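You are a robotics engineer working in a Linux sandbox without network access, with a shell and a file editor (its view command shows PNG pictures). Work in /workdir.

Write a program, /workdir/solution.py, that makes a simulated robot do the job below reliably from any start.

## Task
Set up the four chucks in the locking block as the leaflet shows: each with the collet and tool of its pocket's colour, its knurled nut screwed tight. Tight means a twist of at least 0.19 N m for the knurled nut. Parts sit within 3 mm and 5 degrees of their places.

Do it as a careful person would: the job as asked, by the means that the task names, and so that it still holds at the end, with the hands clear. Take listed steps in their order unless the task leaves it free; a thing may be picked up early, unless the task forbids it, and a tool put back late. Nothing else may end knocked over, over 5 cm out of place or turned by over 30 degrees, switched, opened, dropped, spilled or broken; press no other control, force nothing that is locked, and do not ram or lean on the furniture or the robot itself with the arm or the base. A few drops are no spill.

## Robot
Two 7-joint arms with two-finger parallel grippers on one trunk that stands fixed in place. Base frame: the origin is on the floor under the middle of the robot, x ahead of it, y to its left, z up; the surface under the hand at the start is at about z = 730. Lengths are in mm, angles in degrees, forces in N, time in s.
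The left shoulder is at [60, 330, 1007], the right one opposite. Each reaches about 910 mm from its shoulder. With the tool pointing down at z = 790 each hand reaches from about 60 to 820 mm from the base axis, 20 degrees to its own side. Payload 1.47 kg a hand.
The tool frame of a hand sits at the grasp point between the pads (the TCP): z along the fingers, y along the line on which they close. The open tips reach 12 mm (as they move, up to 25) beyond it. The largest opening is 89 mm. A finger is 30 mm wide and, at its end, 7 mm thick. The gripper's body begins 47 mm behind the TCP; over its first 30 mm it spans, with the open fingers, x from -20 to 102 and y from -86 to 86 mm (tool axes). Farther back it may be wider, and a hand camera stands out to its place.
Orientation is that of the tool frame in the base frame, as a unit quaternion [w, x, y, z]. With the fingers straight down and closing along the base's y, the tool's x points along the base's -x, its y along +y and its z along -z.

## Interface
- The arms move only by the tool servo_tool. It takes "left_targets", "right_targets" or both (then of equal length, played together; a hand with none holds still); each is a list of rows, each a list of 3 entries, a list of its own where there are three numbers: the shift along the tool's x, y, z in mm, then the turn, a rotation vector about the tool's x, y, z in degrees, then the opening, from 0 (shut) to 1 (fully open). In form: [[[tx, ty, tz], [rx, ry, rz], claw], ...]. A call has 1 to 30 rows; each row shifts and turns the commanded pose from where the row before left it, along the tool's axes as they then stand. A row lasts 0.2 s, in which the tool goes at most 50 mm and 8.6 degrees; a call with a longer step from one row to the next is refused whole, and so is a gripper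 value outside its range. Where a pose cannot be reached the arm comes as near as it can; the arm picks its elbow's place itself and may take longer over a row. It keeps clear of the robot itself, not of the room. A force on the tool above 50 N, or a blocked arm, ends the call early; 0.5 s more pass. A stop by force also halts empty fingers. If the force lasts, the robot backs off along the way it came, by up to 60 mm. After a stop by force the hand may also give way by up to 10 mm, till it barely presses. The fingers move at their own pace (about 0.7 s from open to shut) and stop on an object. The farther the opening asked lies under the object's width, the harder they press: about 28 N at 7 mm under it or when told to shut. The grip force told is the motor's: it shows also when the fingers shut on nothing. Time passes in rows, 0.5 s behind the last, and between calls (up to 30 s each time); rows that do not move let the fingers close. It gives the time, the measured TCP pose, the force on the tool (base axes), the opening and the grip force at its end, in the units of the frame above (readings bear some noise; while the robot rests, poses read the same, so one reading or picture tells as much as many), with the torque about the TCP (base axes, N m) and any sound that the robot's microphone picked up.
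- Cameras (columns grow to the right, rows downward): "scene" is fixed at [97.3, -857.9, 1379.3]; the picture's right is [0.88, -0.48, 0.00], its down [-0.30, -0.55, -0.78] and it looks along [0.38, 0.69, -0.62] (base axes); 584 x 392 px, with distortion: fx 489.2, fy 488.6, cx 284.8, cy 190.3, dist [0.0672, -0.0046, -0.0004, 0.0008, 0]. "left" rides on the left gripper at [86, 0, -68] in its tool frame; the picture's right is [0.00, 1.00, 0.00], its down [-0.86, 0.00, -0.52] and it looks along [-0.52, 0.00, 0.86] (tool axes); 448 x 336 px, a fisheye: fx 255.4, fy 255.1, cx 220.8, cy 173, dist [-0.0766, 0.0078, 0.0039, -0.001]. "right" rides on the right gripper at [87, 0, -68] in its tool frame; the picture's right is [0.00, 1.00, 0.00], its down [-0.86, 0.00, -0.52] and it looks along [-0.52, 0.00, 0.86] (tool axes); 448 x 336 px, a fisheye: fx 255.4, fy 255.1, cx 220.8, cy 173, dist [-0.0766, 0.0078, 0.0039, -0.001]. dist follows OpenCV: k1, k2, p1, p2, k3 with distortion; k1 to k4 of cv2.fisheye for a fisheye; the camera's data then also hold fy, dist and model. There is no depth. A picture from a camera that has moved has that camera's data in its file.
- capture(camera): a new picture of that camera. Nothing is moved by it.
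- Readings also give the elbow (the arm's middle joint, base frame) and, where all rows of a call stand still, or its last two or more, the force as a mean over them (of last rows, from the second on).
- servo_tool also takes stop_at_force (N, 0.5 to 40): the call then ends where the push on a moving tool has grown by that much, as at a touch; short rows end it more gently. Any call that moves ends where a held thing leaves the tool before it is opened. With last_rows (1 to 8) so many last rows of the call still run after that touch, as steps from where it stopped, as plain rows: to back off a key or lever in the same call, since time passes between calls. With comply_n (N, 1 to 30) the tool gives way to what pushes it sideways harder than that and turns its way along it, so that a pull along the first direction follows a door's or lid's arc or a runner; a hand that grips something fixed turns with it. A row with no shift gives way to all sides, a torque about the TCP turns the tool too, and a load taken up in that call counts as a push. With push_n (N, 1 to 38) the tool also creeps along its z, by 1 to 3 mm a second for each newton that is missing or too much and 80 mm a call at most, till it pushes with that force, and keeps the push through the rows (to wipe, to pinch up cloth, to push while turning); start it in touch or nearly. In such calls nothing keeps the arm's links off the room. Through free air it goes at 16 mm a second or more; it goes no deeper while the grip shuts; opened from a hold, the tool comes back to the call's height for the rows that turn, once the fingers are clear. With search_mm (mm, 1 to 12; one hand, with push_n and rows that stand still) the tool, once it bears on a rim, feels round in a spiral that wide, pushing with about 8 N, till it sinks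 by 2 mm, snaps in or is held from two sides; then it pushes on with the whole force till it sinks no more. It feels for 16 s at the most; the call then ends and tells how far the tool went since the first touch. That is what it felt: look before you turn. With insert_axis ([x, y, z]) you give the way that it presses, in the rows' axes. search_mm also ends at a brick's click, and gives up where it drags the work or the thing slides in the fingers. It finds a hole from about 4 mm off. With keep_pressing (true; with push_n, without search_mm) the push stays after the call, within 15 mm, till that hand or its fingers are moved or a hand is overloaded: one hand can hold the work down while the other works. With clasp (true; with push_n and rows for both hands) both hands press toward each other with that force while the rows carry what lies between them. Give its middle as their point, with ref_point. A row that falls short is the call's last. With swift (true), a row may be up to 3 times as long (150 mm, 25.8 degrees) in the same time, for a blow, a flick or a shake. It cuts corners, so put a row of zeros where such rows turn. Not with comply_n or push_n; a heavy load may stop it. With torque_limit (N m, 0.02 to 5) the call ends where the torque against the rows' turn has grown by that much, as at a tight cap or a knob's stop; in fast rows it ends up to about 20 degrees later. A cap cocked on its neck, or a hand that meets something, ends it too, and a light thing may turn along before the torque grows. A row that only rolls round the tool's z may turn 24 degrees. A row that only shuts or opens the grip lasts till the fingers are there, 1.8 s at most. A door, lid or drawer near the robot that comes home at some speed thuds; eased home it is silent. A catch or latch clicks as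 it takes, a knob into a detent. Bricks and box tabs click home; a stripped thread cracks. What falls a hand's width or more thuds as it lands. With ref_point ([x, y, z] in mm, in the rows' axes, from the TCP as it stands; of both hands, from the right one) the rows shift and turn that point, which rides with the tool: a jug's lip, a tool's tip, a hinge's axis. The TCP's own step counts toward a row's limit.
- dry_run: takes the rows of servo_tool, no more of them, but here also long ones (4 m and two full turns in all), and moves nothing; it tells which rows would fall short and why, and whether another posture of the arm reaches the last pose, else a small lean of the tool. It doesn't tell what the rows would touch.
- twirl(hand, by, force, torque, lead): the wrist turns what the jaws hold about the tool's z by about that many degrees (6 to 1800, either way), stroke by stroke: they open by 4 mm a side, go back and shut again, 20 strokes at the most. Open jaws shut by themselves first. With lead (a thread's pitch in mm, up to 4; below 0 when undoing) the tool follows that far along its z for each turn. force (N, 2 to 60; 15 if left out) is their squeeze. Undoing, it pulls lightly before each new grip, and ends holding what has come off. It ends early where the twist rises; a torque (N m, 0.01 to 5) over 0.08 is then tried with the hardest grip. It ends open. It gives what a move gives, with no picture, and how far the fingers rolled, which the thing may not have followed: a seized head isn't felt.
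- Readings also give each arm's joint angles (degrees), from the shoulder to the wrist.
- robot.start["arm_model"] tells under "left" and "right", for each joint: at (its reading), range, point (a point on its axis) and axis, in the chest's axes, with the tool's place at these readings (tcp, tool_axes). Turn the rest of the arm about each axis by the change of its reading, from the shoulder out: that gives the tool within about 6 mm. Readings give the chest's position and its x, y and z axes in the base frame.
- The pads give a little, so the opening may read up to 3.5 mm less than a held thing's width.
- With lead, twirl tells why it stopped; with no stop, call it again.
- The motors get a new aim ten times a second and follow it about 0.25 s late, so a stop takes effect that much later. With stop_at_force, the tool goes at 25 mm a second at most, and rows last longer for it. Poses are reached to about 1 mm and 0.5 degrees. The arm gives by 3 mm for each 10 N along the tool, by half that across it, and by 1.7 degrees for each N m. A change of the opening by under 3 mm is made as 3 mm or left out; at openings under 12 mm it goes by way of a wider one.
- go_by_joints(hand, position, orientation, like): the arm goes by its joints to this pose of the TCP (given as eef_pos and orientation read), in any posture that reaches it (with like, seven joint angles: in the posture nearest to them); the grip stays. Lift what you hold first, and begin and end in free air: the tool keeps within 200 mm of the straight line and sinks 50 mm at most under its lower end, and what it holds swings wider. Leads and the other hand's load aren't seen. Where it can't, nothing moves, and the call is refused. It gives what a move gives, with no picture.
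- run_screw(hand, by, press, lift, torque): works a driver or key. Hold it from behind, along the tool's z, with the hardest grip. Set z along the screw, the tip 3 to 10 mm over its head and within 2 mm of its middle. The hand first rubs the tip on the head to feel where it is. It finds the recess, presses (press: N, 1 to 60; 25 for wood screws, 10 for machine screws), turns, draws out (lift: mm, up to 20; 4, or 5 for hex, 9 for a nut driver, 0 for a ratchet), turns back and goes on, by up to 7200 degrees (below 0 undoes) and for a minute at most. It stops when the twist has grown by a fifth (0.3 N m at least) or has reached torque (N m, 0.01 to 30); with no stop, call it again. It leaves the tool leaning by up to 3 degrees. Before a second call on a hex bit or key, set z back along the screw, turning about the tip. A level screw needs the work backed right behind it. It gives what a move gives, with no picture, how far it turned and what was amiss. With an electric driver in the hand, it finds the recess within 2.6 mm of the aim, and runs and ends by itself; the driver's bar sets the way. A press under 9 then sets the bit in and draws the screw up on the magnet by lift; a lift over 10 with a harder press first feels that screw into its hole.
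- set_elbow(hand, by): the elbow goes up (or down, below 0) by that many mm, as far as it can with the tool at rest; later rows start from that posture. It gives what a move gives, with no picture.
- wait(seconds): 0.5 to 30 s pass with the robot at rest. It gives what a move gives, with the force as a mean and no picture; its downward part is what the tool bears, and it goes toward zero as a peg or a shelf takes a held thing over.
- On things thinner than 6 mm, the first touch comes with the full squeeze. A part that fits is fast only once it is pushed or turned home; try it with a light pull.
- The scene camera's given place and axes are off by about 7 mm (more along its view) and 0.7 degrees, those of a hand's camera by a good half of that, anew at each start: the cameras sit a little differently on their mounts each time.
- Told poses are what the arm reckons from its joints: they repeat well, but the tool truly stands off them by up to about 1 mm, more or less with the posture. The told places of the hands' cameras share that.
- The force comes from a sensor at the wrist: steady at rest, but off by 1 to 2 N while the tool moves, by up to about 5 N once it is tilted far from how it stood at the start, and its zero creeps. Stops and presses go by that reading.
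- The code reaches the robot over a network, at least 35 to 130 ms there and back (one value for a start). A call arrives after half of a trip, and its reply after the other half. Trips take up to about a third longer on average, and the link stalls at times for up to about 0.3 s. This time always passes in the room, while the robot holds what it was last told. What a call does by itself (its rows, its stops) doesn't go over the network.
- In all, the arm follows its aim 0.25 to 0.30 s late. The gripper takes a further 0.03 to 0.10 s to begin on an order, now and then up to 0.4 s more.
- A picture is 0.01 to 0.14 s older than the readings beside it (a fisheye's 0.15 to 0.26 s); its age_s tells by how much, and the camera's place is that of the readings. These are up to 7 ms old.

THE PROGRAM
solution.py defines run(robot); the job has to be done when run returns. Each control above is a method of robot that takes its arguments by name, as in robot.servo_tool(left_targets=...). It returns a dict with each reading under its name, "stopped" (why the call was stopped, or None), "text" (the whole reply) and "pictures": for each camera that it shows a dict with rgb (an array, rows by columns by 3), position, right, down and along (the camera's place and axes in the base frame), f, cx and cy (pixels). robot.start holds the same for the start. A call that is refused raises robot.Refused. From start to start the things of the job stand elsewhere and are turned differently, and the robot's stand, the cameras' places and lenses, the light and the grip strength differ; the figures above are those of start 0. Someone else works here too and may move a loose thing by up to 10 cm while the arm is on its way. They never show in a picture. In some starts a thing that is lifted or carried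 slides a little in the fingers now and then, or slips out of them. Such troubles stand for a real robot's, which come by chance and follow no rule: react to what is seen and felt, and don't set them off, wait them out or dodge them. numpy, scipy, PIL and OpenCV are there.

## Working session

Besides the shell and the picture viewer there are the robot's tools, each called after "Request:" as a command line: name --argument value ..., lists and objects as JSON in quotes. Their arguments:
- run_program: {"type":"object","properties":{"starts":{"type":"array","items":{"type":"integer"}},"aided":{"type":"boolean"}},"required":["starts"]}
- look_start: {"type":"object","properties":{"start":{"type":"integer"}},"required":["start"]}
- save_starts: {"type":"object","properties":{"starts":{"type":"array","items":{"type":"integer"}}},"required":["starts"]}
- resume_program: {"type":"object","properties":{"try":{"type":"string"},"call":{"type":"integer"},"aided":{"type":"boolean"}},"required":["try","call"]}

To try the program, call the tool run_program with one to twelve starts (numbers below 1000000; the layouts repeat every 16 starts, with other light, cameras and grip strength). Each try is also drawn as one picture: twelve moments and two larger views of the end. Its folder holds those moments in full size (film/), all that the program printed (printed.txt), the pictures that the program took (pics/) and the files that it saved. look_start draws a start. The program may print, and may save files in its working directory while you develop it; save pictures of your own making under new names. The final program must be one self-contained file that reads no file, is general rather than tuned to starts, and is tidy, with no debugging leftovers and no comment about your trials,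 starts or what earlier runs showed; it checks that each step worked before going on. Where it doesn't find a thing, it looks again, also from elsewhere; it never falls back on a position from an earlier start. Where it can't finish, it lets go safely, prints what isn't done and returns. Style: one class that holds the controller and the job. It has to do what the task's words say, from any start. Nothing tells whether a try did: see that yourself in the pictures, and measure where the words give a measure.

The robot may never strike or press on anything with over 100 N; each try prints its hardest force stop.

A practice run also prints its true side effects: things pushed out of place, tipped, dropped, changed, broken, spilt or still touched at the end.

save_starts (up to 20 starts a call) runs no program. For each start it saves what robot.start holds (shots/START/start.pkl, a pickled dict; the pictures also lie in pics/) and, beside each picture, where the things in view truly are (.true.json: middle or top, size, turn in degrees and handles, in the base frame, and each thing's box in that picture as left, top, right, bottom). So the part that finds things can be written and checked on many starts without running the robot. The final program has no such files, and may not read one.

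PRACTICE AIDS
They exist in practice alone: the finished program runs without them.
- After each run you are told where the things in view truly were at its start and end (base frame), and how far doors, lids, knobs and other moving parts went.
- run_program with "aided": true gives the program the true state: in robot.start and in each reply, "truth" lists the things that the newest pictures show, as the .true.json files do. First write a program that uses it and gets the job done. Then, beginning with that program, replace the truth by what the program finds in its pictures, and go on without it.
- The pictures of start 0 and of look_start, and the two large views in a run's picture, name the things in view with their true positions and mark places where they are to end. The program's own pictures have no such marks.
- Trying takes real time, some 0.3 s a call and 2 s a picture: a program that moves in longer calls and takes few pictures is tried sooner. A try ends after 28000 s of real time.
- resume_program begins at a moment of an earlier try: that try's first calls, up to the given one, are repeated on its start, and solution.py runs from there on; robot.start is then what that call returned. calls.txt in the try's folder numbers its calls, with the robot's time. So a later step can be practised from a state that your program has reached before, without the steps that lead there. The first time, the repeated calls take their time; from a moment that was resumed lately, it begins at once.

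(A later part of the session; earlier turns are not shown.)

```bash
cd /workdir; ls src dev; wc -l src/*.py; cat src/make.sh; cat src/s0_head.py src/s1_geom.py
```

```text
dev:
__pycache__
c1.py
c2.py
c3.py
cal0.pkl
cal16.pkl
cam.py
det0.pkl
det1.pkl
det10.pkl
det11.pkl
det12.pkl
det13.pkl
det14.pkl
det15.pkl
det2.pkl
det3.pkl
det4.pkl
det5.pkl
det6.pkl
det7.pkl
det8.pkl
det9.pkl
ds.py
e1.py
e2.py
e3.py
e4.py
e5.py
e6.py
e7.py
e8.py
e9.py
fit.py
k1.py
kin.py
m1.py
m2.py
mk.sh
mont.py
o0.txt
o1.txt
sheet0.png
sheet1.png
sheet2.png
sheet3.png
sol.py
t.png
t1.py
t2.png
t2.py
t3.py
t3b.py
t4.py
t5.py
t6.py
t7.py
tints.pkl
truth.py
xlib.py

src:
dev_tail.py
make.sh
s0_head.py
s1_geom.py
s2_see.py
s3_fine.py
s3_plan.py
s4_class.py
s5_move.py
s6_job.py
   72 src/dev_tail.py
   76 src/s0_head.py
  201 src/s1_geom.py
  237 src/s2_see.py
  115 src/s3_fine.py
  123 src/s3_plan.py
  163 src/s4_class.py
  208 src/s5_move.py
  301 src/s6_job.py
 1496 total
#!/bin/bash
# make.sh: build dev/sol.py;  make.sh dev: solution.py with logging;  make.sh go: clean solution.py
cd /workdir/src && cat s[0-9]*.py > /workdir/dev/sol.py && python -m py_compile /workdir/dev/sol.py || exit 1
if [ "$1" = go ]; then grep -v 'self\.log(\|self\.checkpoint(' /workdir/dev/sol.py > /workdir/solution.py; fi
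if [ "$1" = dev ]; then cat /workdir/dev/sol.py dev_tail.py > /workdir/solution.py; fi
"""Set up four collet chucks in the locking block: chucks, collets, tools, then nuts.

Lengths are in mm and angles in degrees. A pose is a 4 x 4 matrix. Unless said otherwise it is given in
the site frame, whose origin lies on the board under the middle of the block, with y along the block.
A part's own frame has its origin at the end that goes in first, z along its axis and, for a chuck,
x through the two slots of its flange.
"""
from functools import lru_cache
from itertools import product
from types import SimpleNamespace as Record

import cv2
import numpy as np
from scipy import ndimage
from scipy.optimize import least_squares
from scipy.spatial.transform import Rotation

cv2.setNumThreads(1)

SIDES = {'left': 1, 'right': -1}
FULL_OPENING = 88.8
UP = np.array([0.0, 0.0, 1.0])

RED, YELLOW, GREEN, BLUE, BLACK, STEEL, TABLE, WOOD, WHITE, GREY, FLANK, UNKNOWN = range(12)
COLOURS = ('red', 'yellow', 'green', 'blue')

# The fixtures on the board: x range, y range, top, and what the top and the sides look like.
TABLE_TOP, BLOCK_TOP, STAND_TOP = -12.0, 54.0, 51.5
BOARD = (-190, 130, -400, 400, 0.0, WOOD, WOOD)
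BLOCK = (-40, 40, -155, 155, BLOCK_TOP, GREY, FLANK)
STAND = (-84, 69, 211, 364, STAND_TOP, WHITE, FLANK)
STRIP = (-163, -127, 137, 353, 7.5, WHITE, FLANK)
RACK = (24, 56, -371, -189, 24.0, WHITE, FLANK)
POCKETS = [(0.0, 112.5 - 75 * k) for k in range(4)]
RACK_HOLES = [(40.0, y) for y in (-305, -355, -255, -205)]
STAND_HOLES = list(product((-50.0, 35.0), (245.0, 330.0)))
STRIP_HOLES = [(-145.0, 155.0 + 60 * k) for k in range(4)]
KEYS = [(x - 3.8, x + 3.8, y - 7.3, y + 7.3, BLOCK_TOP + 5, BLACK, BLACK)
        for x in (-21.3, 21.3) for _, y in POCKETS]
CLAMPS = [(x - 13, x + 13, y - 13, y + 13, 10.0, BLACK, BLACK) for x in (-34, 34) for y in (-150, 150)]
FIXTURES = [BOARD, BLOCK, STAND, STRIP, RACK] + KEYS + CLAMPS
TABLE_EDGES = ((-240, -630), (500, 630))
LEAFLET = Record(width=420.0, length=304.0, lean=30.0)

# Outlines of the parts, round from the lower end: radius, height, and the look from there to the next.
TOOL_RADII, TOOL_LENGTHS = (3.0, 4.0, 5.0, 6.0), (92.0, 94.0, 78.0, 82.0)
OUTLINES = {
    ('chuck', None): ((0, 0, STEEL), (8.8, 0, STEEL), (15.9, 48.4, BLACK), (23, 48.4, BLACK), (23, 64.4, BLACK),
                      (16, 64.4, STEEL), (15.8, 92, STEEL), (13, 92, STEEL), (9, 68, STEEL), (0, 68, STEEL)),
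    ('nut', None): ((15.5, 0, BLACK), (21, 0, BLACK), (21, 20, BLACK), (19, 22, BLACK), (11, 22, BLACK),
                    (11, 16, BLACK), (15.5, 12, BLACK), (15.5, 0, BLACK)),
    **{('collet', c): ((r, 0, STEEL), (9, 0, STEEL), (12.5, 24, c), (12.5, 30, c), (10, 30, c), (10, 34, c),
                       (r + 0.5, 34, UNKNOWN), (r, 0, UNKNOWN)) for c, r in enumerate(TOOL_RADII)},
    **{('tool', c): ((0, 0, STEEL), (r, 0, STEEL), (r, 36, c), (r, 52, STEEL), (r, n - 1, STEEL), (0, n, STEEL))
       for c, (r, n) in enumerate(zip(TOOL_RADII, TOOL_LENGTHS)) if c != GREEN},
    ('tool', GREEN): ((0, 0, STEEL), (5, 0, STEEL), (5, 36, GREEN), (5, 52, BLACK), (5, 70, BLACK), (2, 71, BLACK),
                      (2, 78, BLACK), (0, 78, BLACK)),
}
SLOT_HALF_WIDTH = 8.2

# How each material shows in a picture: the middle and the spread of its tints (see tints).
TINTS = (
    (RED, (-0.6, 0.63, -0.14), (0.35, 0.2, 0.08)), (YELLOW, (-0.35, 0.1, 0.6), (0.33, 0.045, 0.2)),
    (GREEN, (-0.62, -0.55, 0.2), (0.33, 0.17, 0.09)), (BLUE, (-0.6, -0.3, -0.63), (0.33, 0.1, 0.11)),
    (BLACK, (-1.4, -0.01, -0.06), (0.33, 0.03, 0.06)), (BLACK, (-1.3, -0.06, -0.17), (0.33, 0.025, 0.04)),
    (BLACK, (-0.92, -0.095, -0.235), (0.25, 0.022, 0.025)),
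    (STEEL, (-0.5, -0.01, -0.03), (0.18, 0.025, 0.04)), (STEEL, (-0.45, -0.057, -0.136), (0.27, 0.025, 0.04)),
    (STEEL, (-0.25, -0.1, -0.21), (0.36, 0.022, 0.03)), (STEEL, (-0.6, -0.17, -0.28), (0.28, 0.045, 0.05)),
    (TABLE, (-0.43, -0.28, -0.39), (0.12, 0.028, 0.025)), (TABLE, (-0.75, -0.24, -0.34), (0.2, 0.04, 0.04)),
    (WOOD, (-0.03, 0.0, 0.0), (0.14, 0.012, 0.025)), (WOOD, (-0.5, 0.012, 0.02), (0.22, 0.018, 0.03)),
    (WHITE, (0.2, -0.08, -0.176), (0.14, 0.014, 0.02)), (GREY, (0.1, -0.1, -0.227), (0.17, 0.014, 0.02)),
    (FLANK, (-0.45, -0.026, -0.073), (0.2, 0.022, 0.04)),
)
FULL_EVIDENCE = 25
# Each part is sought by its most telling patch: the patch's height along the part's axis.
PATCH_HEIGHT = {'chuck': 56.0, 'collet': 29.0, 'tool': 44.0, 'nut': 11.0}


# ---------------------------------------------------------------------------------------------- geometry

def unit(v):
    v = np.asarray(v, float)
    return v / np.maximum(np.linalg.norm(v, axis=-1, keepdims=True), 1e-9)


def pose(position=(0, 0, 0), turn=(0, 0, 0)):
    """The pose at a position, turned by a rotation vector."""
    frame = np.eye(4)
    frame[:3, :3] = Rotation.from_rotvec(np.array(turn, float), degrees=True).as_matrix()
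    frame[:3, 3] = position
    return frame


def turned(axis, angle):
    return pose(turn=angle * np.eye(3)['xyz'.index(axis)])


def pose_along(position, z_axis, x_hint=(1.0, 0.01, 0.02)):
    """The pose at a position with the given z, and x as near to a hint as can be."""
    frame = pose(position)
    y_axis = unit(np.cross(z_axis, x_hint))
    frame[:3, :3] = np.stack([np.cross(y_axis, unit(z_axis)), y_axis, unit(z_axis)], 1)
    return frame


def inverse(frame):
    return np.linalg.inv(frame)


def carried(frame, points):
    """Points given in a frame (or in each of many), in the frame's parent."""
    if frame.ndim == 2:
        return np.asarray(points) @ frame[:3, :3].T + frame[:3, 3]
    return np.asarray(points) @ frame[:, :3, :3].transpose(0, 2, 1) + frame[:, None, :3, 3]


def turn_between(a, b):
    """The rotation vector, in a's axes, that takes pose a to pose b."""
    return Rotation.from_matrix(a[:3, :3].T @ b[:3, :3]).as_rotvec(degrees=True)


def angle_between(u, v):
    return np.degrees(np.arccos(np.clip(np.sum(unit(u) * unit(v), -1), -1, 1)))


def grid(*axes):
    return np.stack(np.meshgrid(*axes, indexing='ij'), -1).reshape(-1, len(axes)).astype(float)


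def box_skin(low, high, spacing):
    """Points on the faces of a box."""
    points = grid(*[np.linspace(a, b, int(np.ceil(abs(b - a) / spacing)) + 1) for a, b in zip(low, high)])
    return points[(np.isclose(points, low) | np.isclose(points, high)).any(1)]


def circle(centre, radius, count):
    """Points on a level circle, and the tangents there."""
    angles = (np.arange(count) + 0.5) * 2 * np.pi / count
    radial = np.stack([np.cos(angles), np.sin(angles), 0 * angles], 1)
    return np.hstack([np.asarray(centre) + radius * radial, np.cross(UP, radial)])


def line(start, end, count):
    """Points on a line, and the tangents there."""
    start, end = np.array(start, float), np.array(end, float)
    points = start + (np.arange(count)[:, None] + 0.5) / count * (end - start)
    return np.hstack([points, np.tile(unit(end - start), (count, 1))])


def cast_on_part(model, origins, rays, slots=True):
    """How far rays go till they meet a part (all in its own frame), and what they meet."""
    (ox, oy, oz), (dx, dy, dz) = np.broadcast_to(origins, rays.shape).T, rays.T
    dz = np.where(np.abs(dz) < 1e-6, 1e-6, dz)
    depth, look = np.full(len(rays), np.inf), np.full(len(rays), UNKNOWN)
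    outline = OUTLINES[model]
    for (r0, z0, material), (r1, z1, _) in zip(outline, outline[1:]):
        if z0 == z1:
            t = (z0 - oz) / dz
            radius = np.hypot(ox + t * dx, oy + t * dy)
            hits = [(t, (radius - r0) * (radius - r1) <= 0)]
        else:
            slope = (r1 - r0) / (z1 - z0)
            base, gain = r0 + slope * (oz - z0), slope * dz
            a, b = dx * dx + dy * dy - gain * gain + 1e-12, ox * dx + oy * dy - base * gain
            square = b * b - a * (ox * ox + oy * oy - base * base)
            root = np.sqrt(np.maximum(square, 0))
            hits = [(t, (square > 0) & ((oz + t * dz - z0) * (oz + t * dz - z1) <= 0))
                    for t in ((-b - root) / a, (root - b) / a)]
        for t, met in hits:
            if slots and model[0] == 'chuck' and material == BLACK:
                met &= np.abs(oy + t * dy) > SLOT_HALF_WIDTH
            met &= (t > 0) & (t < depth)
            depth[met], look[met] = t[met], material
    return depth, look


def cast_on_box(box, origin, rays):
    """How far rays go till they meet a fixture, and whether they meet its top."""
    near, far = np.zeros(len(rays), np.float32), np.full(len(rays), np.inf, np.float32)
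    for k, span in enumerate((box[0:2], box[2:4], (TABLE_TOP, box[4]))):
        a, b = [np.float32(side - origin[k]) / rays[:, k] for side in span]
        entry = np.minimum(a, b)
        near, far = np.maximum(near, entry), np.minimum(far, np.maximum(a, b))
    return np.where(near < far, near, np.inf), entry >= near


@lru_cache(None)
def length_of(model):
    return max(z for _, z, _ in OUTLINES[model])


def centre_of(part):
    return carried(part.pose, UP * length_of(part.model) / 2)


@lru_cache(None)
def skin_of(model, spacing=2.0):
    """Points all over a part."""
    outline = np.array(OUTLINES[model], float)[:, :2]
    rings = np.vstack([np.linspace(a, b, int(np.linalg.norm(b - a) / spacing) + 2)[:-1]
                       for a, b in zip(outline, outline[1:])])
    return np.vstack([circle(z * UP, r, int(2 * np.pi * r / spacing) + 1)[:, :3] for r, z in rings])


def finger_tip(width):
    """How far the finger tips reach beyond the tool's origin at an opening."""
    return np.sqrt(55 ** 2 - (width / 2 - 9) ** 2) - 29.9


def finger_boxes(width):
    """The fingers' blades, ribs, knuckles and links, as boxes in the tool frame."""
    tip, half = finger_tip(width), width / 2
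    boxes = [((-16, half, tip - 42), (16, half + 7, tip)),
             ((-10, half + 7, tip - 42), (10, half + 15, tip - 7)),
             ((-18, max(half - 8, 0), tip - 56), (18, half + 18, tip - 39)),
             ((-9, max(half - 8, 0), -75), (9, half + 33, tip - 54))]
    return [(np.multiply(low, (1, s, 1)), np.multiply(high, (1, s, 1))) for low, high in boxes for s in (1, -1)]


# ---------------------------------------------------------------------------------------------- pictures

def project(view, points):
    """Pixel places of points in a hand camera's picture."""
    local = (points - view.eye[:3, 3]) @ view.eye[:3, :3]
    radius = np.hypot(local[..., 0], local[..., 1]) + 1e-9
    angle = np.minimum(np.arctan2(radius, local[..., 2]), 1.5)
    f, centre, dist = view.lens
    square = angle * angle
    scale = angle * (1 + square * (dist[0] + square * (dist[1] + square * (dist[2] + square * dist[3])))) / radius
    return local[..., :2] * scale[..., None] * f + centre


@lru_cache(4)
def lens_rays(lens, shape):
    """The direction of each pixel in the camera's own axes."""
    f, centre, dist = lens
    plane = (grid(np.arange(shape[0]), np.arange(shape[1]))[:, ::-1] - centre) / f
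    bent = angle = np.linalg.norm(plane, axis=1) + 1e-9
    for _ in range(12):
        angle = bent / np.polyval(list(dist[::-1]) + [1], angle ** 2)
    rays = np.column_stack([plane * (np.sin(angle) / bent)[:, None], np.cos(angle)])
    return rays.reshape(shape + (3,)).astype(np.float32)


def sample(image, pixels, border=0):
    """An image's values at pixel places of any shape."""
    flat = pixels.reshape(-1, 2).astype(np.float32)
    padded = np.resize(flat, (len(flat) // 256 + 1, 256, 2))
    values = cv2.remap(image, padded, None, cv2.INTER_LINEAR, borderValue=border)
    return values.reshape((-1,) + image.shape[2:])[:len(flat)].reshape(pixels.shape[:-1] + image.shape[2:])


def hull_mask(view, clouds):
    """The pixels that any of some convex clouds of points covers."""
    mask = np.zeros(view.rgb.shape[:2], np.uint8)
    for cloud in clouds:
        cv2.fillConvexPoly(mask, cv2.convexHull(np.round(project(view, cloud)).astype(np.int32)), 1)
    return mask > 0


def matched_edges(view, contour, reach):
    """Those of a contour's points that have an edge within some pixels: the points, the edges, their normals."""
    pixels = project(view, contour[:, :3])
    normals = unit(project(view, contour[:, :3] + 0.1 * contour[:, 3:]) - pixels)[:, ::-1] * (-1, 1)
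    steps = np.arange(-reach - 1, reach + 1.01, 0.5)
    profile = sample(view.smooth, pixels[:, None] + steps[:, None] * normals[:, None]).astype(np.float32) / 256
    slope = np.linalg.norm(profile[:, 2:] - profile[:, :-2], axis=2)
    peak, rows = slope[:, 1:-1].argmax(1) + 1, np.arange(len(pixels))
    before, top, after = slope[rows, peak - 1], slope[rows, peak], slope[rows, peak + 1]
    offset = steps[peak + 1] + 0.25 * np.clip((before - after) / np.minimum(before - 2 * top + after, -1e-6), -2, 2)
    edges = pixels + offset[:, None] * normals
    found = (top >= before) & (top >= after) & (top > 6) & (sample(view.clear, edges) > 0)
    return contour[found, :3], edges[found], normals[found]


def edge_misses(view, points, edges, normals):
    return np.sum((project(view, points) - edges) * normals, 1)
```

```bash
cd /workdir; cat src/s2_see.py src/s3_fine.py
```

```text
def fixture_contour():
    """The edges of the fixtures' tops, as points with tangents."""
    pieces = []
    for x0, x1, y0, y1, z, _, _ in (BOARD, BLOCK, STAND, STRIP, RACK):
        pieces += [line((x, y0, z), (x, y1, z), (y1 - y0) // 16) for x in (x0, x1)]
        pieces += [line((x0, y, z), (x1, y, z), (x1 - x0) // 12) for y in (y0, y1)]
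    for x, y in POCKETS:
        rim = circle((x, y, BLOCK_TOP), 15.8, 24)
        pieces += [rim[np.abs(rim[:, 0]) < 12], line((-29, y - 17, BLOCK_TOP), (-29, y + 17, BLOCK_TOP), 6)]
        pieces += [line((-31, y + side, BLOCK_TOP), (-37, y + side, BLOCK_TOP), 2) for side in (-20, 20)]
    pieces += [circle((x, y, STAND_TOP), 16.2, 12) for x, y in STAND_HOLES]
    return np.vstack(pieces)


def fixture_backdrop(view, leaflet):
    """For each pixel, how far off the bare table, fixture or leaflet is, and what it looks like there."""
    origin = view.eye[:3, 3]
    rays = view.rays.reshape(-1, 3) @ view.eye[:3, :3].T.astype(np.float32) + np.float32(1e-9)
    depth = np.float32(TABLE_TOP - origin[2]) / np.minimum(rays[:, 2], -0.05)
    look = np.full(len(rays), TABLE, np.uint8)
    for box in FIXTURES:
        skin = box_skin((box[0], box[2], TABLE_TOP), (box[1], box[3], box[4]), 60)
        near = np.flatnonzero(cv2.dilate(hull_mask(view, [skin]).astype(np.uint8), None, iterations=2))
        distance, on_top = cast_on_box(box, origin, rays[near])
        first = distance < depth[near]
        depth[near[first]], look[near[first]] = distance[first], np.where(on_top[first], box[5], box[6])
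    x, y, z = (origin.astype(np.float32) + depth[:, None] * rays).T
    (x0, y0), (x1, y1) = TABLE_EDGES
    look[(x < x0 + 5) | (x > x1) | (y < y0 + 5) | (y > y1 - 5)] = UNKNOWN
    for holes, top, radius, inside in ((POCKETS, BLOCK_TOP, 15.8, BLACK), (STAND_HOLES, STAND_TOP, 16.2, UNKNOWN),
                                       (STRIP_HOLES, STRIP[4], 10.7, FLANK), (RACK_HOLES, RACK[4], 6, UNKNOWN)):
        level = np.flatnonzero(np.abs(z - top) < 0.1)
        for hole in holes:
            look[level[np.hypot(x[level] - hole[0], y[level] - hole[1]) < radius]] = inside
    for colour, (_, middle) in enumerate(POCKETS):
        look[(np.abs(y - middle) < 20) & (np.abs(x + 35) < 6) & (z > BLOCK_TOP - 30) & (z < BLOCK_TOP + 1)] = colour
    if leaflet is not None:
        local, heading = carried(inverse(leaflet), origin), rays @ leaflet[:3, :3].astype(np.float32)
        distance = -local[0] / np.maximum(heading[:, 0], 1e-3)
        across, up = local[1] + distance * heading[:, 1], local[2] + distance * heading[:, 2]
        met = (distance > 0) & (distance < depth) & (np.abs(across) < LEAFLET.width / 2 + 5) & (up < LEAFLET.length)
        depth[met], look[met] = distance[met], UNKNOWN
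    return depth.reshape(view.clear.shape), look.reshape(view.clear.shape)


def sprite(view, part):
    """The pixels round a part in a view, with its depth and look at each."""
    cloud = carried(part.pose, skin_of(part.model, 8.0))
    where = np.nonzero(cv2.dilate(hull_mask(view, [cloud]).astype(np.uint8), None))
    eye = inverse(part.pose) @ view.eye
    return (where,) + cast_on_part(part.model, eye[:3, 3], view.rays[where] @ eye[:3, :3].T, part.slots_known)


def tints(rgb, wood):
    """Brightness and two hue ratios of colours, as logarithms and against the colour of the board."""
    ratio = np.log((rgb + np.float32(12)) / (np.float32(wood) + 12))
    return ratio @ np.array([[1 / 3, 1, 0], [1 / 3, -1, 1], [1 / 3, 0, -1]], np.float32)


def make_view(hand, picture, width):
    """A picture with its lens, the told place of its camera and the pixels that the fingers leave clear."""
    rgb = np.ascontiguousarray(picture['rgb'], np.uint8)
    mount = pose(picture['position'])
    mount[:3, :3] = Rotation.from_matrix(np.column_stack([picture[k] for k in ('right', 'down', 'along')])).as_matrix()
    lens = (picture['f'], picture['fy']), (picture['cx'], picture['cy']), tuple(picture['dist'])
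    smooth = (cv2.GaussianBlur(rgb.astype(np.float32), (0, 0), 0.8) * 256).astype(np.uint16)
    return Record(hand=hand, rgb=rgb, smooth=smooth, mount=mount, lens=lens, width=width,
                  rays=lens_rays(lens, rgb.shape[:2]))


def clear_pixels(view, tool, margin):
    """Where a picture shows neither the hand's own fingers nor the dark rim of the lens."""
    clouds = [carried(tool, box_skin(low, high, 12)) for low, high in finger_boxes(view.width)]
    hidden = hull_mask(view, clouds).astype(np.uint8)
    hidden[-12:] = 1
    hidden[view.rays[..., 2] < 0.52] = 1
    hidden[0] = hidden[:, [0, -1]] = 1
    return 1 - cv2.dilate(hidden, None, iterations=margin)


def likeness(view, wood):
    """For each material, ten times the log likelihood of each pixel."""
    tint = np.moveaxis(tints(view.smooth / np.float32(256), wood), -1, 0)
    density = np.full((UNKNOWN + 1,) + view.clear.shape, 1, np.float32)
    for material, middle, spread in TINTS:
        square = sum(((t - m) / s) ** 2 for t, m, s in zip(tint, middle, spread))
        density[material] += (1 + square / 6) ** -4.5 / np.float32(np.prod(spread))
    return (10 * np.log(density)).astype(np.int8)


def stage(view, parts):
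    """Set how strongly each pixel speaks for each material of a part, over the fixtures and the given parts."""
    depth, look = view.bare_depth.copy(), view.bare_look.copy()
    sprites = {}
    for part in parts:
        key = part.pose.tobytes()
        where, distance, met = sprites[key] = view.sprites.get(key) or sprite(view, part)
        first = distance < depth[where]
        depth[where], look[where] = np.where(first, distance, depth[where]), np.where(first, met, look[where])
    expected = view.like[:TABLE].max(0) - FULL_EVIDENCE
    for shift in ((0, 0), (2, 0), (-2, 0), (0, 2), (0, -2)):
        expected = np.maximum(expected, np.take_along_axis(view.like, np.roll(look, shift, (0, 1))[None], 0)[0])
    view.evidence = np.maximum(view.like[:TABLE] - expected, -FULL_EVIDENCE)
    view.open_to = np.where((look != UNKNOWN) & (view.clear > 0), depth + 3, 0).astype(np.float16)
    view.depth, view.sprites = depth.astype(np.float16), sprites


def pixels_in_sight(view, points):
    """Rows and columns of points, and whether the view has anything to say about each."""
    columns, rows = np.moveaxis(np.rint(project(view, points)).astype(np.int32), -1, 0)
    rows, columns = rows.clip(0, view.clear.shape[0] - 1), columns.clip(0, view.clear.shape[1] - 1)
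    offset = points - view.eye[:3, 3]
    return rows, columns, np.einsum('...k,...k', offset, offset) < view.open_to[rows, columns].astype(np.float32) ** 2


@lru_cache(None)
def aspects(model, count=200):
    """What is seen of a part from every third degree off its axis: points, their materials and the area of each."""
    length, step = length_of(model), 0.5 if model[0] == 'tool' else 1.0
    radius = max(r for r, _, _ in OUTLINES[model])
    reach = np.hypot(radius, length / 2)
    plane = grid(np.arange(-reach, reach, step), np.arange(step / 2 - radius, radius, step), [200])
    points, materials, areas = [], [], []
    for angle in range(0, 181, 3):
        frame = pose(UP * length / 2) @ turned('y', angle)
        origins, rays = carried(frame, plane), np.tile(-frame[:3, 2], (len(plane), 1))
        depth, look = cast_on_part(model, origins, rays, slots=False)
        met = np.flatnonzero(look != UNKNOWN)
        chosen = met[(np.arange(count) * 0.618034 % 1 * len(met)).astype(int)]
        points.append((origins + depth.clip(0, 400)[:, None] * rays)[chosen] - UP * PATCH_HEIGHT[model[0]])
        materials.append(look[chosen])
        areas.append(len(met) * step * step / count)
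    return np.float32(points), np.array(materials), np.array(areas)


def weigh(model, patches, axes, views, count=200):
    """For many placings of a part: the area that speaks for it less that against it, and the area in sight."""
    points, materials, areas = aspects(model)
    score, sight, total = np.zeros(len(axes)), np.zeros(len(axes)), 1e-9
    for view in views:
        toward = unit(view.eye[:3, 3] - patches)
        aspect = np.rint(angle_between(toward, axes) / 3).astype(int)
        side = unit(np.cross(axes, toward))
        frames = np.stack([np.cross(side, axes), side, axes], 1)
        rows, columns, seen = pixels_in_sight(view, points[aspect, :count] @ frames + patches[:, None])
        weight = 1 / max(np.linalg.norm(view.eye[:3, 3] - patches[0]), 150)
        area = weight * areas[aspect] * points.shape[1] / count
        score += area * (view.evidence[materials[aspect, :count], rows, columns] * seen).sum(1) / FULL_EVIDENCE
        sight += area * seen.sum(1)
        total += weight
    return score / total, sight / total


def best_views(views, point, count):
    """The nearest views that show a point."""
    showing = [view for view in views if pixels_in_sight(view, point + 8 * UP)[2]]
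    return sorted(showing, key=lambda view: np.linalg.norm(view.eye[:3, 3] - point))[:count]


def climb(model, patch, axis, views, shift, lean, rounds=10):
    """Improve a part's placing by random tries in ever finer steps; shift may differ between the axes."""
    random = np.random.default_rng(0)
    for step in np.geomspace(1, 0.15, rounds):
        noise = random.normal(size=(24, 6)) * step
        noise = np.vstack([np.zeros(6), noise, -noise])
        patches, axes = patch + noise[:, :3] * shift, unit(axis + noise[:, 3:] * np.radians(lean))
        elite = np.argsort(-weigh(model, patches, axes, views, 200 if step < 0.4 else 80)[0])[:7]
        patch, axis = patches[elite].mean(0), unit(axes[elite].mean(0))
    return patch, axis


def new_part(model, patch, axis):
    frame = pose_along(patch - PATCH_HEIGHT[model[0]] * axis, axis)
    return Record(model=model, pose=frame, slots_known=False, seated=False, tries=0)


def patch_of(part):
    return carried(part.pose, UP * PATCH_HEIGHT[part.model[0]])


def support(part, views):
    """The area that speaks for a part where it is believed to be, and the area in sight."""
    return [value[0] for value in weigh(part.model, patch_of(part)[None], part.pose[None, :3, 2], views)]


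@lru_cache(None)
def directions(count=90):
    """Unit vectors spread evenly over the sphere."""
    z, angle = np.linspace(1, -1, count), np.arange(count) * 2.399963
    return np.column_stack([np.sqrt(1 - z * z) * np.cos(angle), np.sqrt(1 - z * z) * np.sin(angle), z])


def fit_at(model, seed, views):
    """The best pose of a part with its patch near a point."""
    axes = directions()
    order = np.argsort(-weigh(model, np.tile(seed, (len(axes), 1)), axes, views, 80)[0])
    starts = [UP] + [axes[k] for k in order[:1] if angle_between(axes[k], UP) > 30]
    starts += [axes[k] for k in order if min(angle_between(axes[k], np.array(starts))) > 60][:1]
    fits = [new_part(model, *climb(model, seed, axis, views, 6.0, 14.0)) for axis in starts]
    return max(fits, key=lambda part: support(part, views)[0])


def fixture_height(points):
    """The height of the table or fixture under points, with its holes open."""
    x, y = points[..., 0], points[..., 1]
    height = np.full(x.shape, TABLE_TOP)
    for x0, x1, y0, y1, top, _, _ in FIXTURES:
        height = np.where((x >= x0) & (x <= x1) & (y >= y0) & (y <= y1), np.maximum(height, top), height)
    for holes, radius in ((POCKETS, 16.5), (STAND_HOLES, 16.5), (STRIP_HOLES, 11), (RACK_HOLES, 7)):
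        for hole in holes:
            height[np.hypot(x - hole[0], y - hole[1]) < radius] = 0
    return height


def seeds(materials, views):
    """For each material, the points over the table at which the views agree in showing it."""
    xs, ys = [np.arange(low, high, 5) for low, high in zip(*TABLE_EDGES)]
    floor = grid(xs[xs < 300], ys, [0])
    floor[:, 2] = fixture_height(floor)
    lifts = np.array([5, 13, 21, 29, 44, 56])
    points = (floor + lifts[:, None, None] * UP).astype(np.float32)
    votes, voters = np.zeros((len(materials),) + points.shape[:2], np.float32), np.full(points.shape[:2], 0.5)
    for view in views:
        rows, columns, seen = pixels_in_sight(view, points)
        votes += (view.evidence[:, rows, columns][materials] > FULL_EVIDENCE / 2) * seen
        voters += seen
    found = {}
    for material, vote in zip(materials, votes):
        share = (vote / voters * (voters > 2)).reshape(len(lifts), -1, len(ys))
        share = ndimage.gaussian_filter(share, (0, 1, 1) if material != BLACK else (0, 2, 2))
        best = share.max(0)
        peaks = np.flatnonzero((best == ndimage.maximum_filter(best, 7)) & (best > 0.15))
        peaks = peaks[np.argsort(-best.ravel()[peaks])][:14 if material == BLACK else 3]
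        found[material] = points[share.argmax(0).ravel()[peaks], peaks].astype(float)
    return found


@lru_cache(None)
def rims_of(model, slots):
    """The circles at the corners of a part's outline, and the edges of a chuck's slots."""
    rims = np.vstack([circle(z * UP, r, int(2 * r) + 8) for r, z in sorted({v[:2] for v in OUTLINES[model]}) if r > 2])
    if model[0] != 'chuck' or not slots:
        return rims
    rims = rims[(np.hypot(rims[:, 0], rims[:, 1]) < 17) | (np.abs(rims[:, 1]) > SLOT_HALF_WIDTH)]
    walls = [line((x * 15, y * SLOT_HALF_WIDTH, z), (x * 21, y * SLOT_HALF_WIDTH, z), 4)
             for x, y, z in product((1, -1), (1, -1), (48.4, 64.4))]
    walls += [line((x * 21.5, y * SLOT_HALF_WIDTH, z), (x * 21.5, y * SLOT_HALF_WIDTH, z + 5), 2)
              for x, y, z in product((1, -1), (1, -1), (48.4, 59.4))]
    return np.vstack([rims] + walls)


def contour_of(part, view):
    """The rims and flanks of a part that a view shows, as points with tangents in the site."""
    eye = (inverse(part.pose) @ view.eye)[:3, 3]
    pieces, outline = [rims_of(part.model, part.slots_known)], OUTLINES[part.model]
    for (r0, z0, _), (r1, z1, _) in zip(outline, outline[1:]):
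        if z1 - z0 > 3:
            cosine = (r0 + (r1 - r0) / (z1 - z0) * (eye[2] - z0)) / (np.hypot(eye[0], eye[1]) + 1e-9)
            for side in (1, -1) if abs(cosine) < 1 else ():
                angle = np.arctan2(eye[1], eye[0]) + side * np.arccos(cosine)
                radial = np.array([np.cos(angle), np.sin(angle), 0])
                pieces.append(line(r0 * radial + z0 * UP, r1 * radial + z1 * UP, int((z1 - z0) / 3)))
    contour = np.vstack(pieces)
    if part.model[0] == 'chuck' and part.slots_known:
        contour = contour[(np.abs(contour[:, 0]) < 21.6) | (np.abs(contour[:, 1]) > SLOT_HALF_WIDTH)]
    distance = np.linalg.norm(contour[:, :3] - eye, axis=1)
    shown = cast_on_part(part.model, eye, unit(contour[:, :3] - eye), part.slots_known)[0] > distance - 1.5
    contour = np.hstack([carried(part.pose, contour[:, :3]), contour[:, 3:] @ part.pose[:3, :3].T])
    rows, columns, _ = pixels_in_sight(view, contour[:, :3])
    return contour[shown & (view.clear[rows, columns] > 0) & (view.depth[rows, columns] > distance - 5)]


def moved(part, frame):
    return Record(**{**vars(part), 'pose': frame})


def polish(part, views, slack, axes=None, reaches=(4, 3, 2, 1.5)):
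    """Fit a part's pose to the edges in views, and tell which share of its contour has an edge on it.

    Slack is how far the pose may be off: three shifts and three turns, in the given axes or the site's.
    """
    pivot = pose(patch_of(part))
    pivot[:3, :3] = np.eye(3) if axes is None else axes[:3, :3]
    first, slack = inverse(pivot) @ part.pose, np.array(slack, float)
    values, share = np.zeros(6), 0.0

    def change(values):
        return pivot @ pose(values[:3] * slack[:3], values[3:] * slack[3:])

    for reach in reaches:
        contours = [contour_of(part, view) for view in views]
        matches = [(view, *matched_edges(view, contour, reach)) for view, contour in zip(views, contours) if len(contour)]
        if not matches:
            break
        back = inverse(change(values))

        def misses(values):
            shift = change(values) @ back
            return np.concatenate([edge_misses(view, carried(shift, points), *rest) for view, points, *rest in matches])

        miss = misses(values)
        slopes = np.column_stack([(misses(values + step) - miss) / 0.01 for step in np.eye(6) * 0.01])
        step = np.zeros(6)
        for _ in range(5):
            weights = 0.5 / (1 + ((miss + slopes @ step) / (0.3 * reach)) ** 2)
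            step = -np.linalg.solve(slopes.T * weights @ slopes + np.eye(6), slopes.T * weights @ miss + values)
        values = values + step
        part = moved(part, change(values) @ first)
        share = np.sum(np.exp(-(miss + slopes @ step) ** 2)) / sum(map(len, contours))
    return part, share


def find_slots(part, views):
    """The chuck turned about its axis till the slots in its flange lie as the views show."""
    angles, score = np.arange(0, 180, 4), np.zeros(45)
    for view in views:
        where, distance, look = sprite(view, Record(**{**vars(part), 'slots_known': False}))
        flange = tuple(index[(look == BLACK) & (distance < view.open_to[where])][::3] for index in where)
        black, steel = view.evidence[BLACK][flange], view.evidence[STEEL][flange]
        for k, angle in enumerate(angles):
            eye = inverse(part.pose @ turned('z', angle)) @ view.eye
            look = cast_on_part(part.model, eye[:3, 3], view.rays[flange] @ eye[:3, :3].T)[1]
            score[k] += black[look == BLACK].sum() + steel[look == STEEL].sum()
    smooth = ndimage.gaussian_filter1d(score, 1.0, mode='wrap')
    return Record(**{**vars(part), 'pose': part.pose @ turned('z', angles[smooth.argmax()]), 'slots_known': True})


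def set_down(part, axis):
    """The part with the given axis, its patch where it was, lowered onto the fixtures."""
    frame = pose_along(patch_of(part) - PATCH_HEIGHT[part.model[0]] * axis, axis, part.pose[:3, 0] + 0.01 * part.pose[:3, 1])
    skin = carried(frame, skin_of(part.model) * (0.85, 0.85, 1))
    frame[2, 3] += np.max(fixture_height(skin) - skin[:, 2])
    return moved(part, frame)


def settle(part, views):
    """The pose near a part's rough one that fits the views best; one that stands upright is favoured."""
    starts = [part]
    if part.model[0] == 'nut':
        axes = [-part.pose[:3, 2], -UP] + [carried(turned(a, t), UP) for a in 'xy' for t in (27, -27)]
        starts += [new_part(part.model, patch_of(part), axis) for axis in axes]
    fits = [polish(start, views, (4, 4, 4, 15, 15, 15)) for start in starts]
    standing = set_down(part, UP)
    if np.linalg.norm(patch_of(standing) - patch_of(part)) < 10:
        standing, share = polish(standing, views, (4, 4, 0.3, 0, 0, 0))
        fits.append((standing, share * 1.12))
    scores = [support(fit, views) for fit, _ in fits]
    best = np.argmax([share * (1 + score / (sight + 1)) for (_, share), (score, sight) in zip(fits, scores)])
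    part = moved(part, fits[best][0].pose); part.dbg=[round(f[1],2) for f in fits],best
    return part
```

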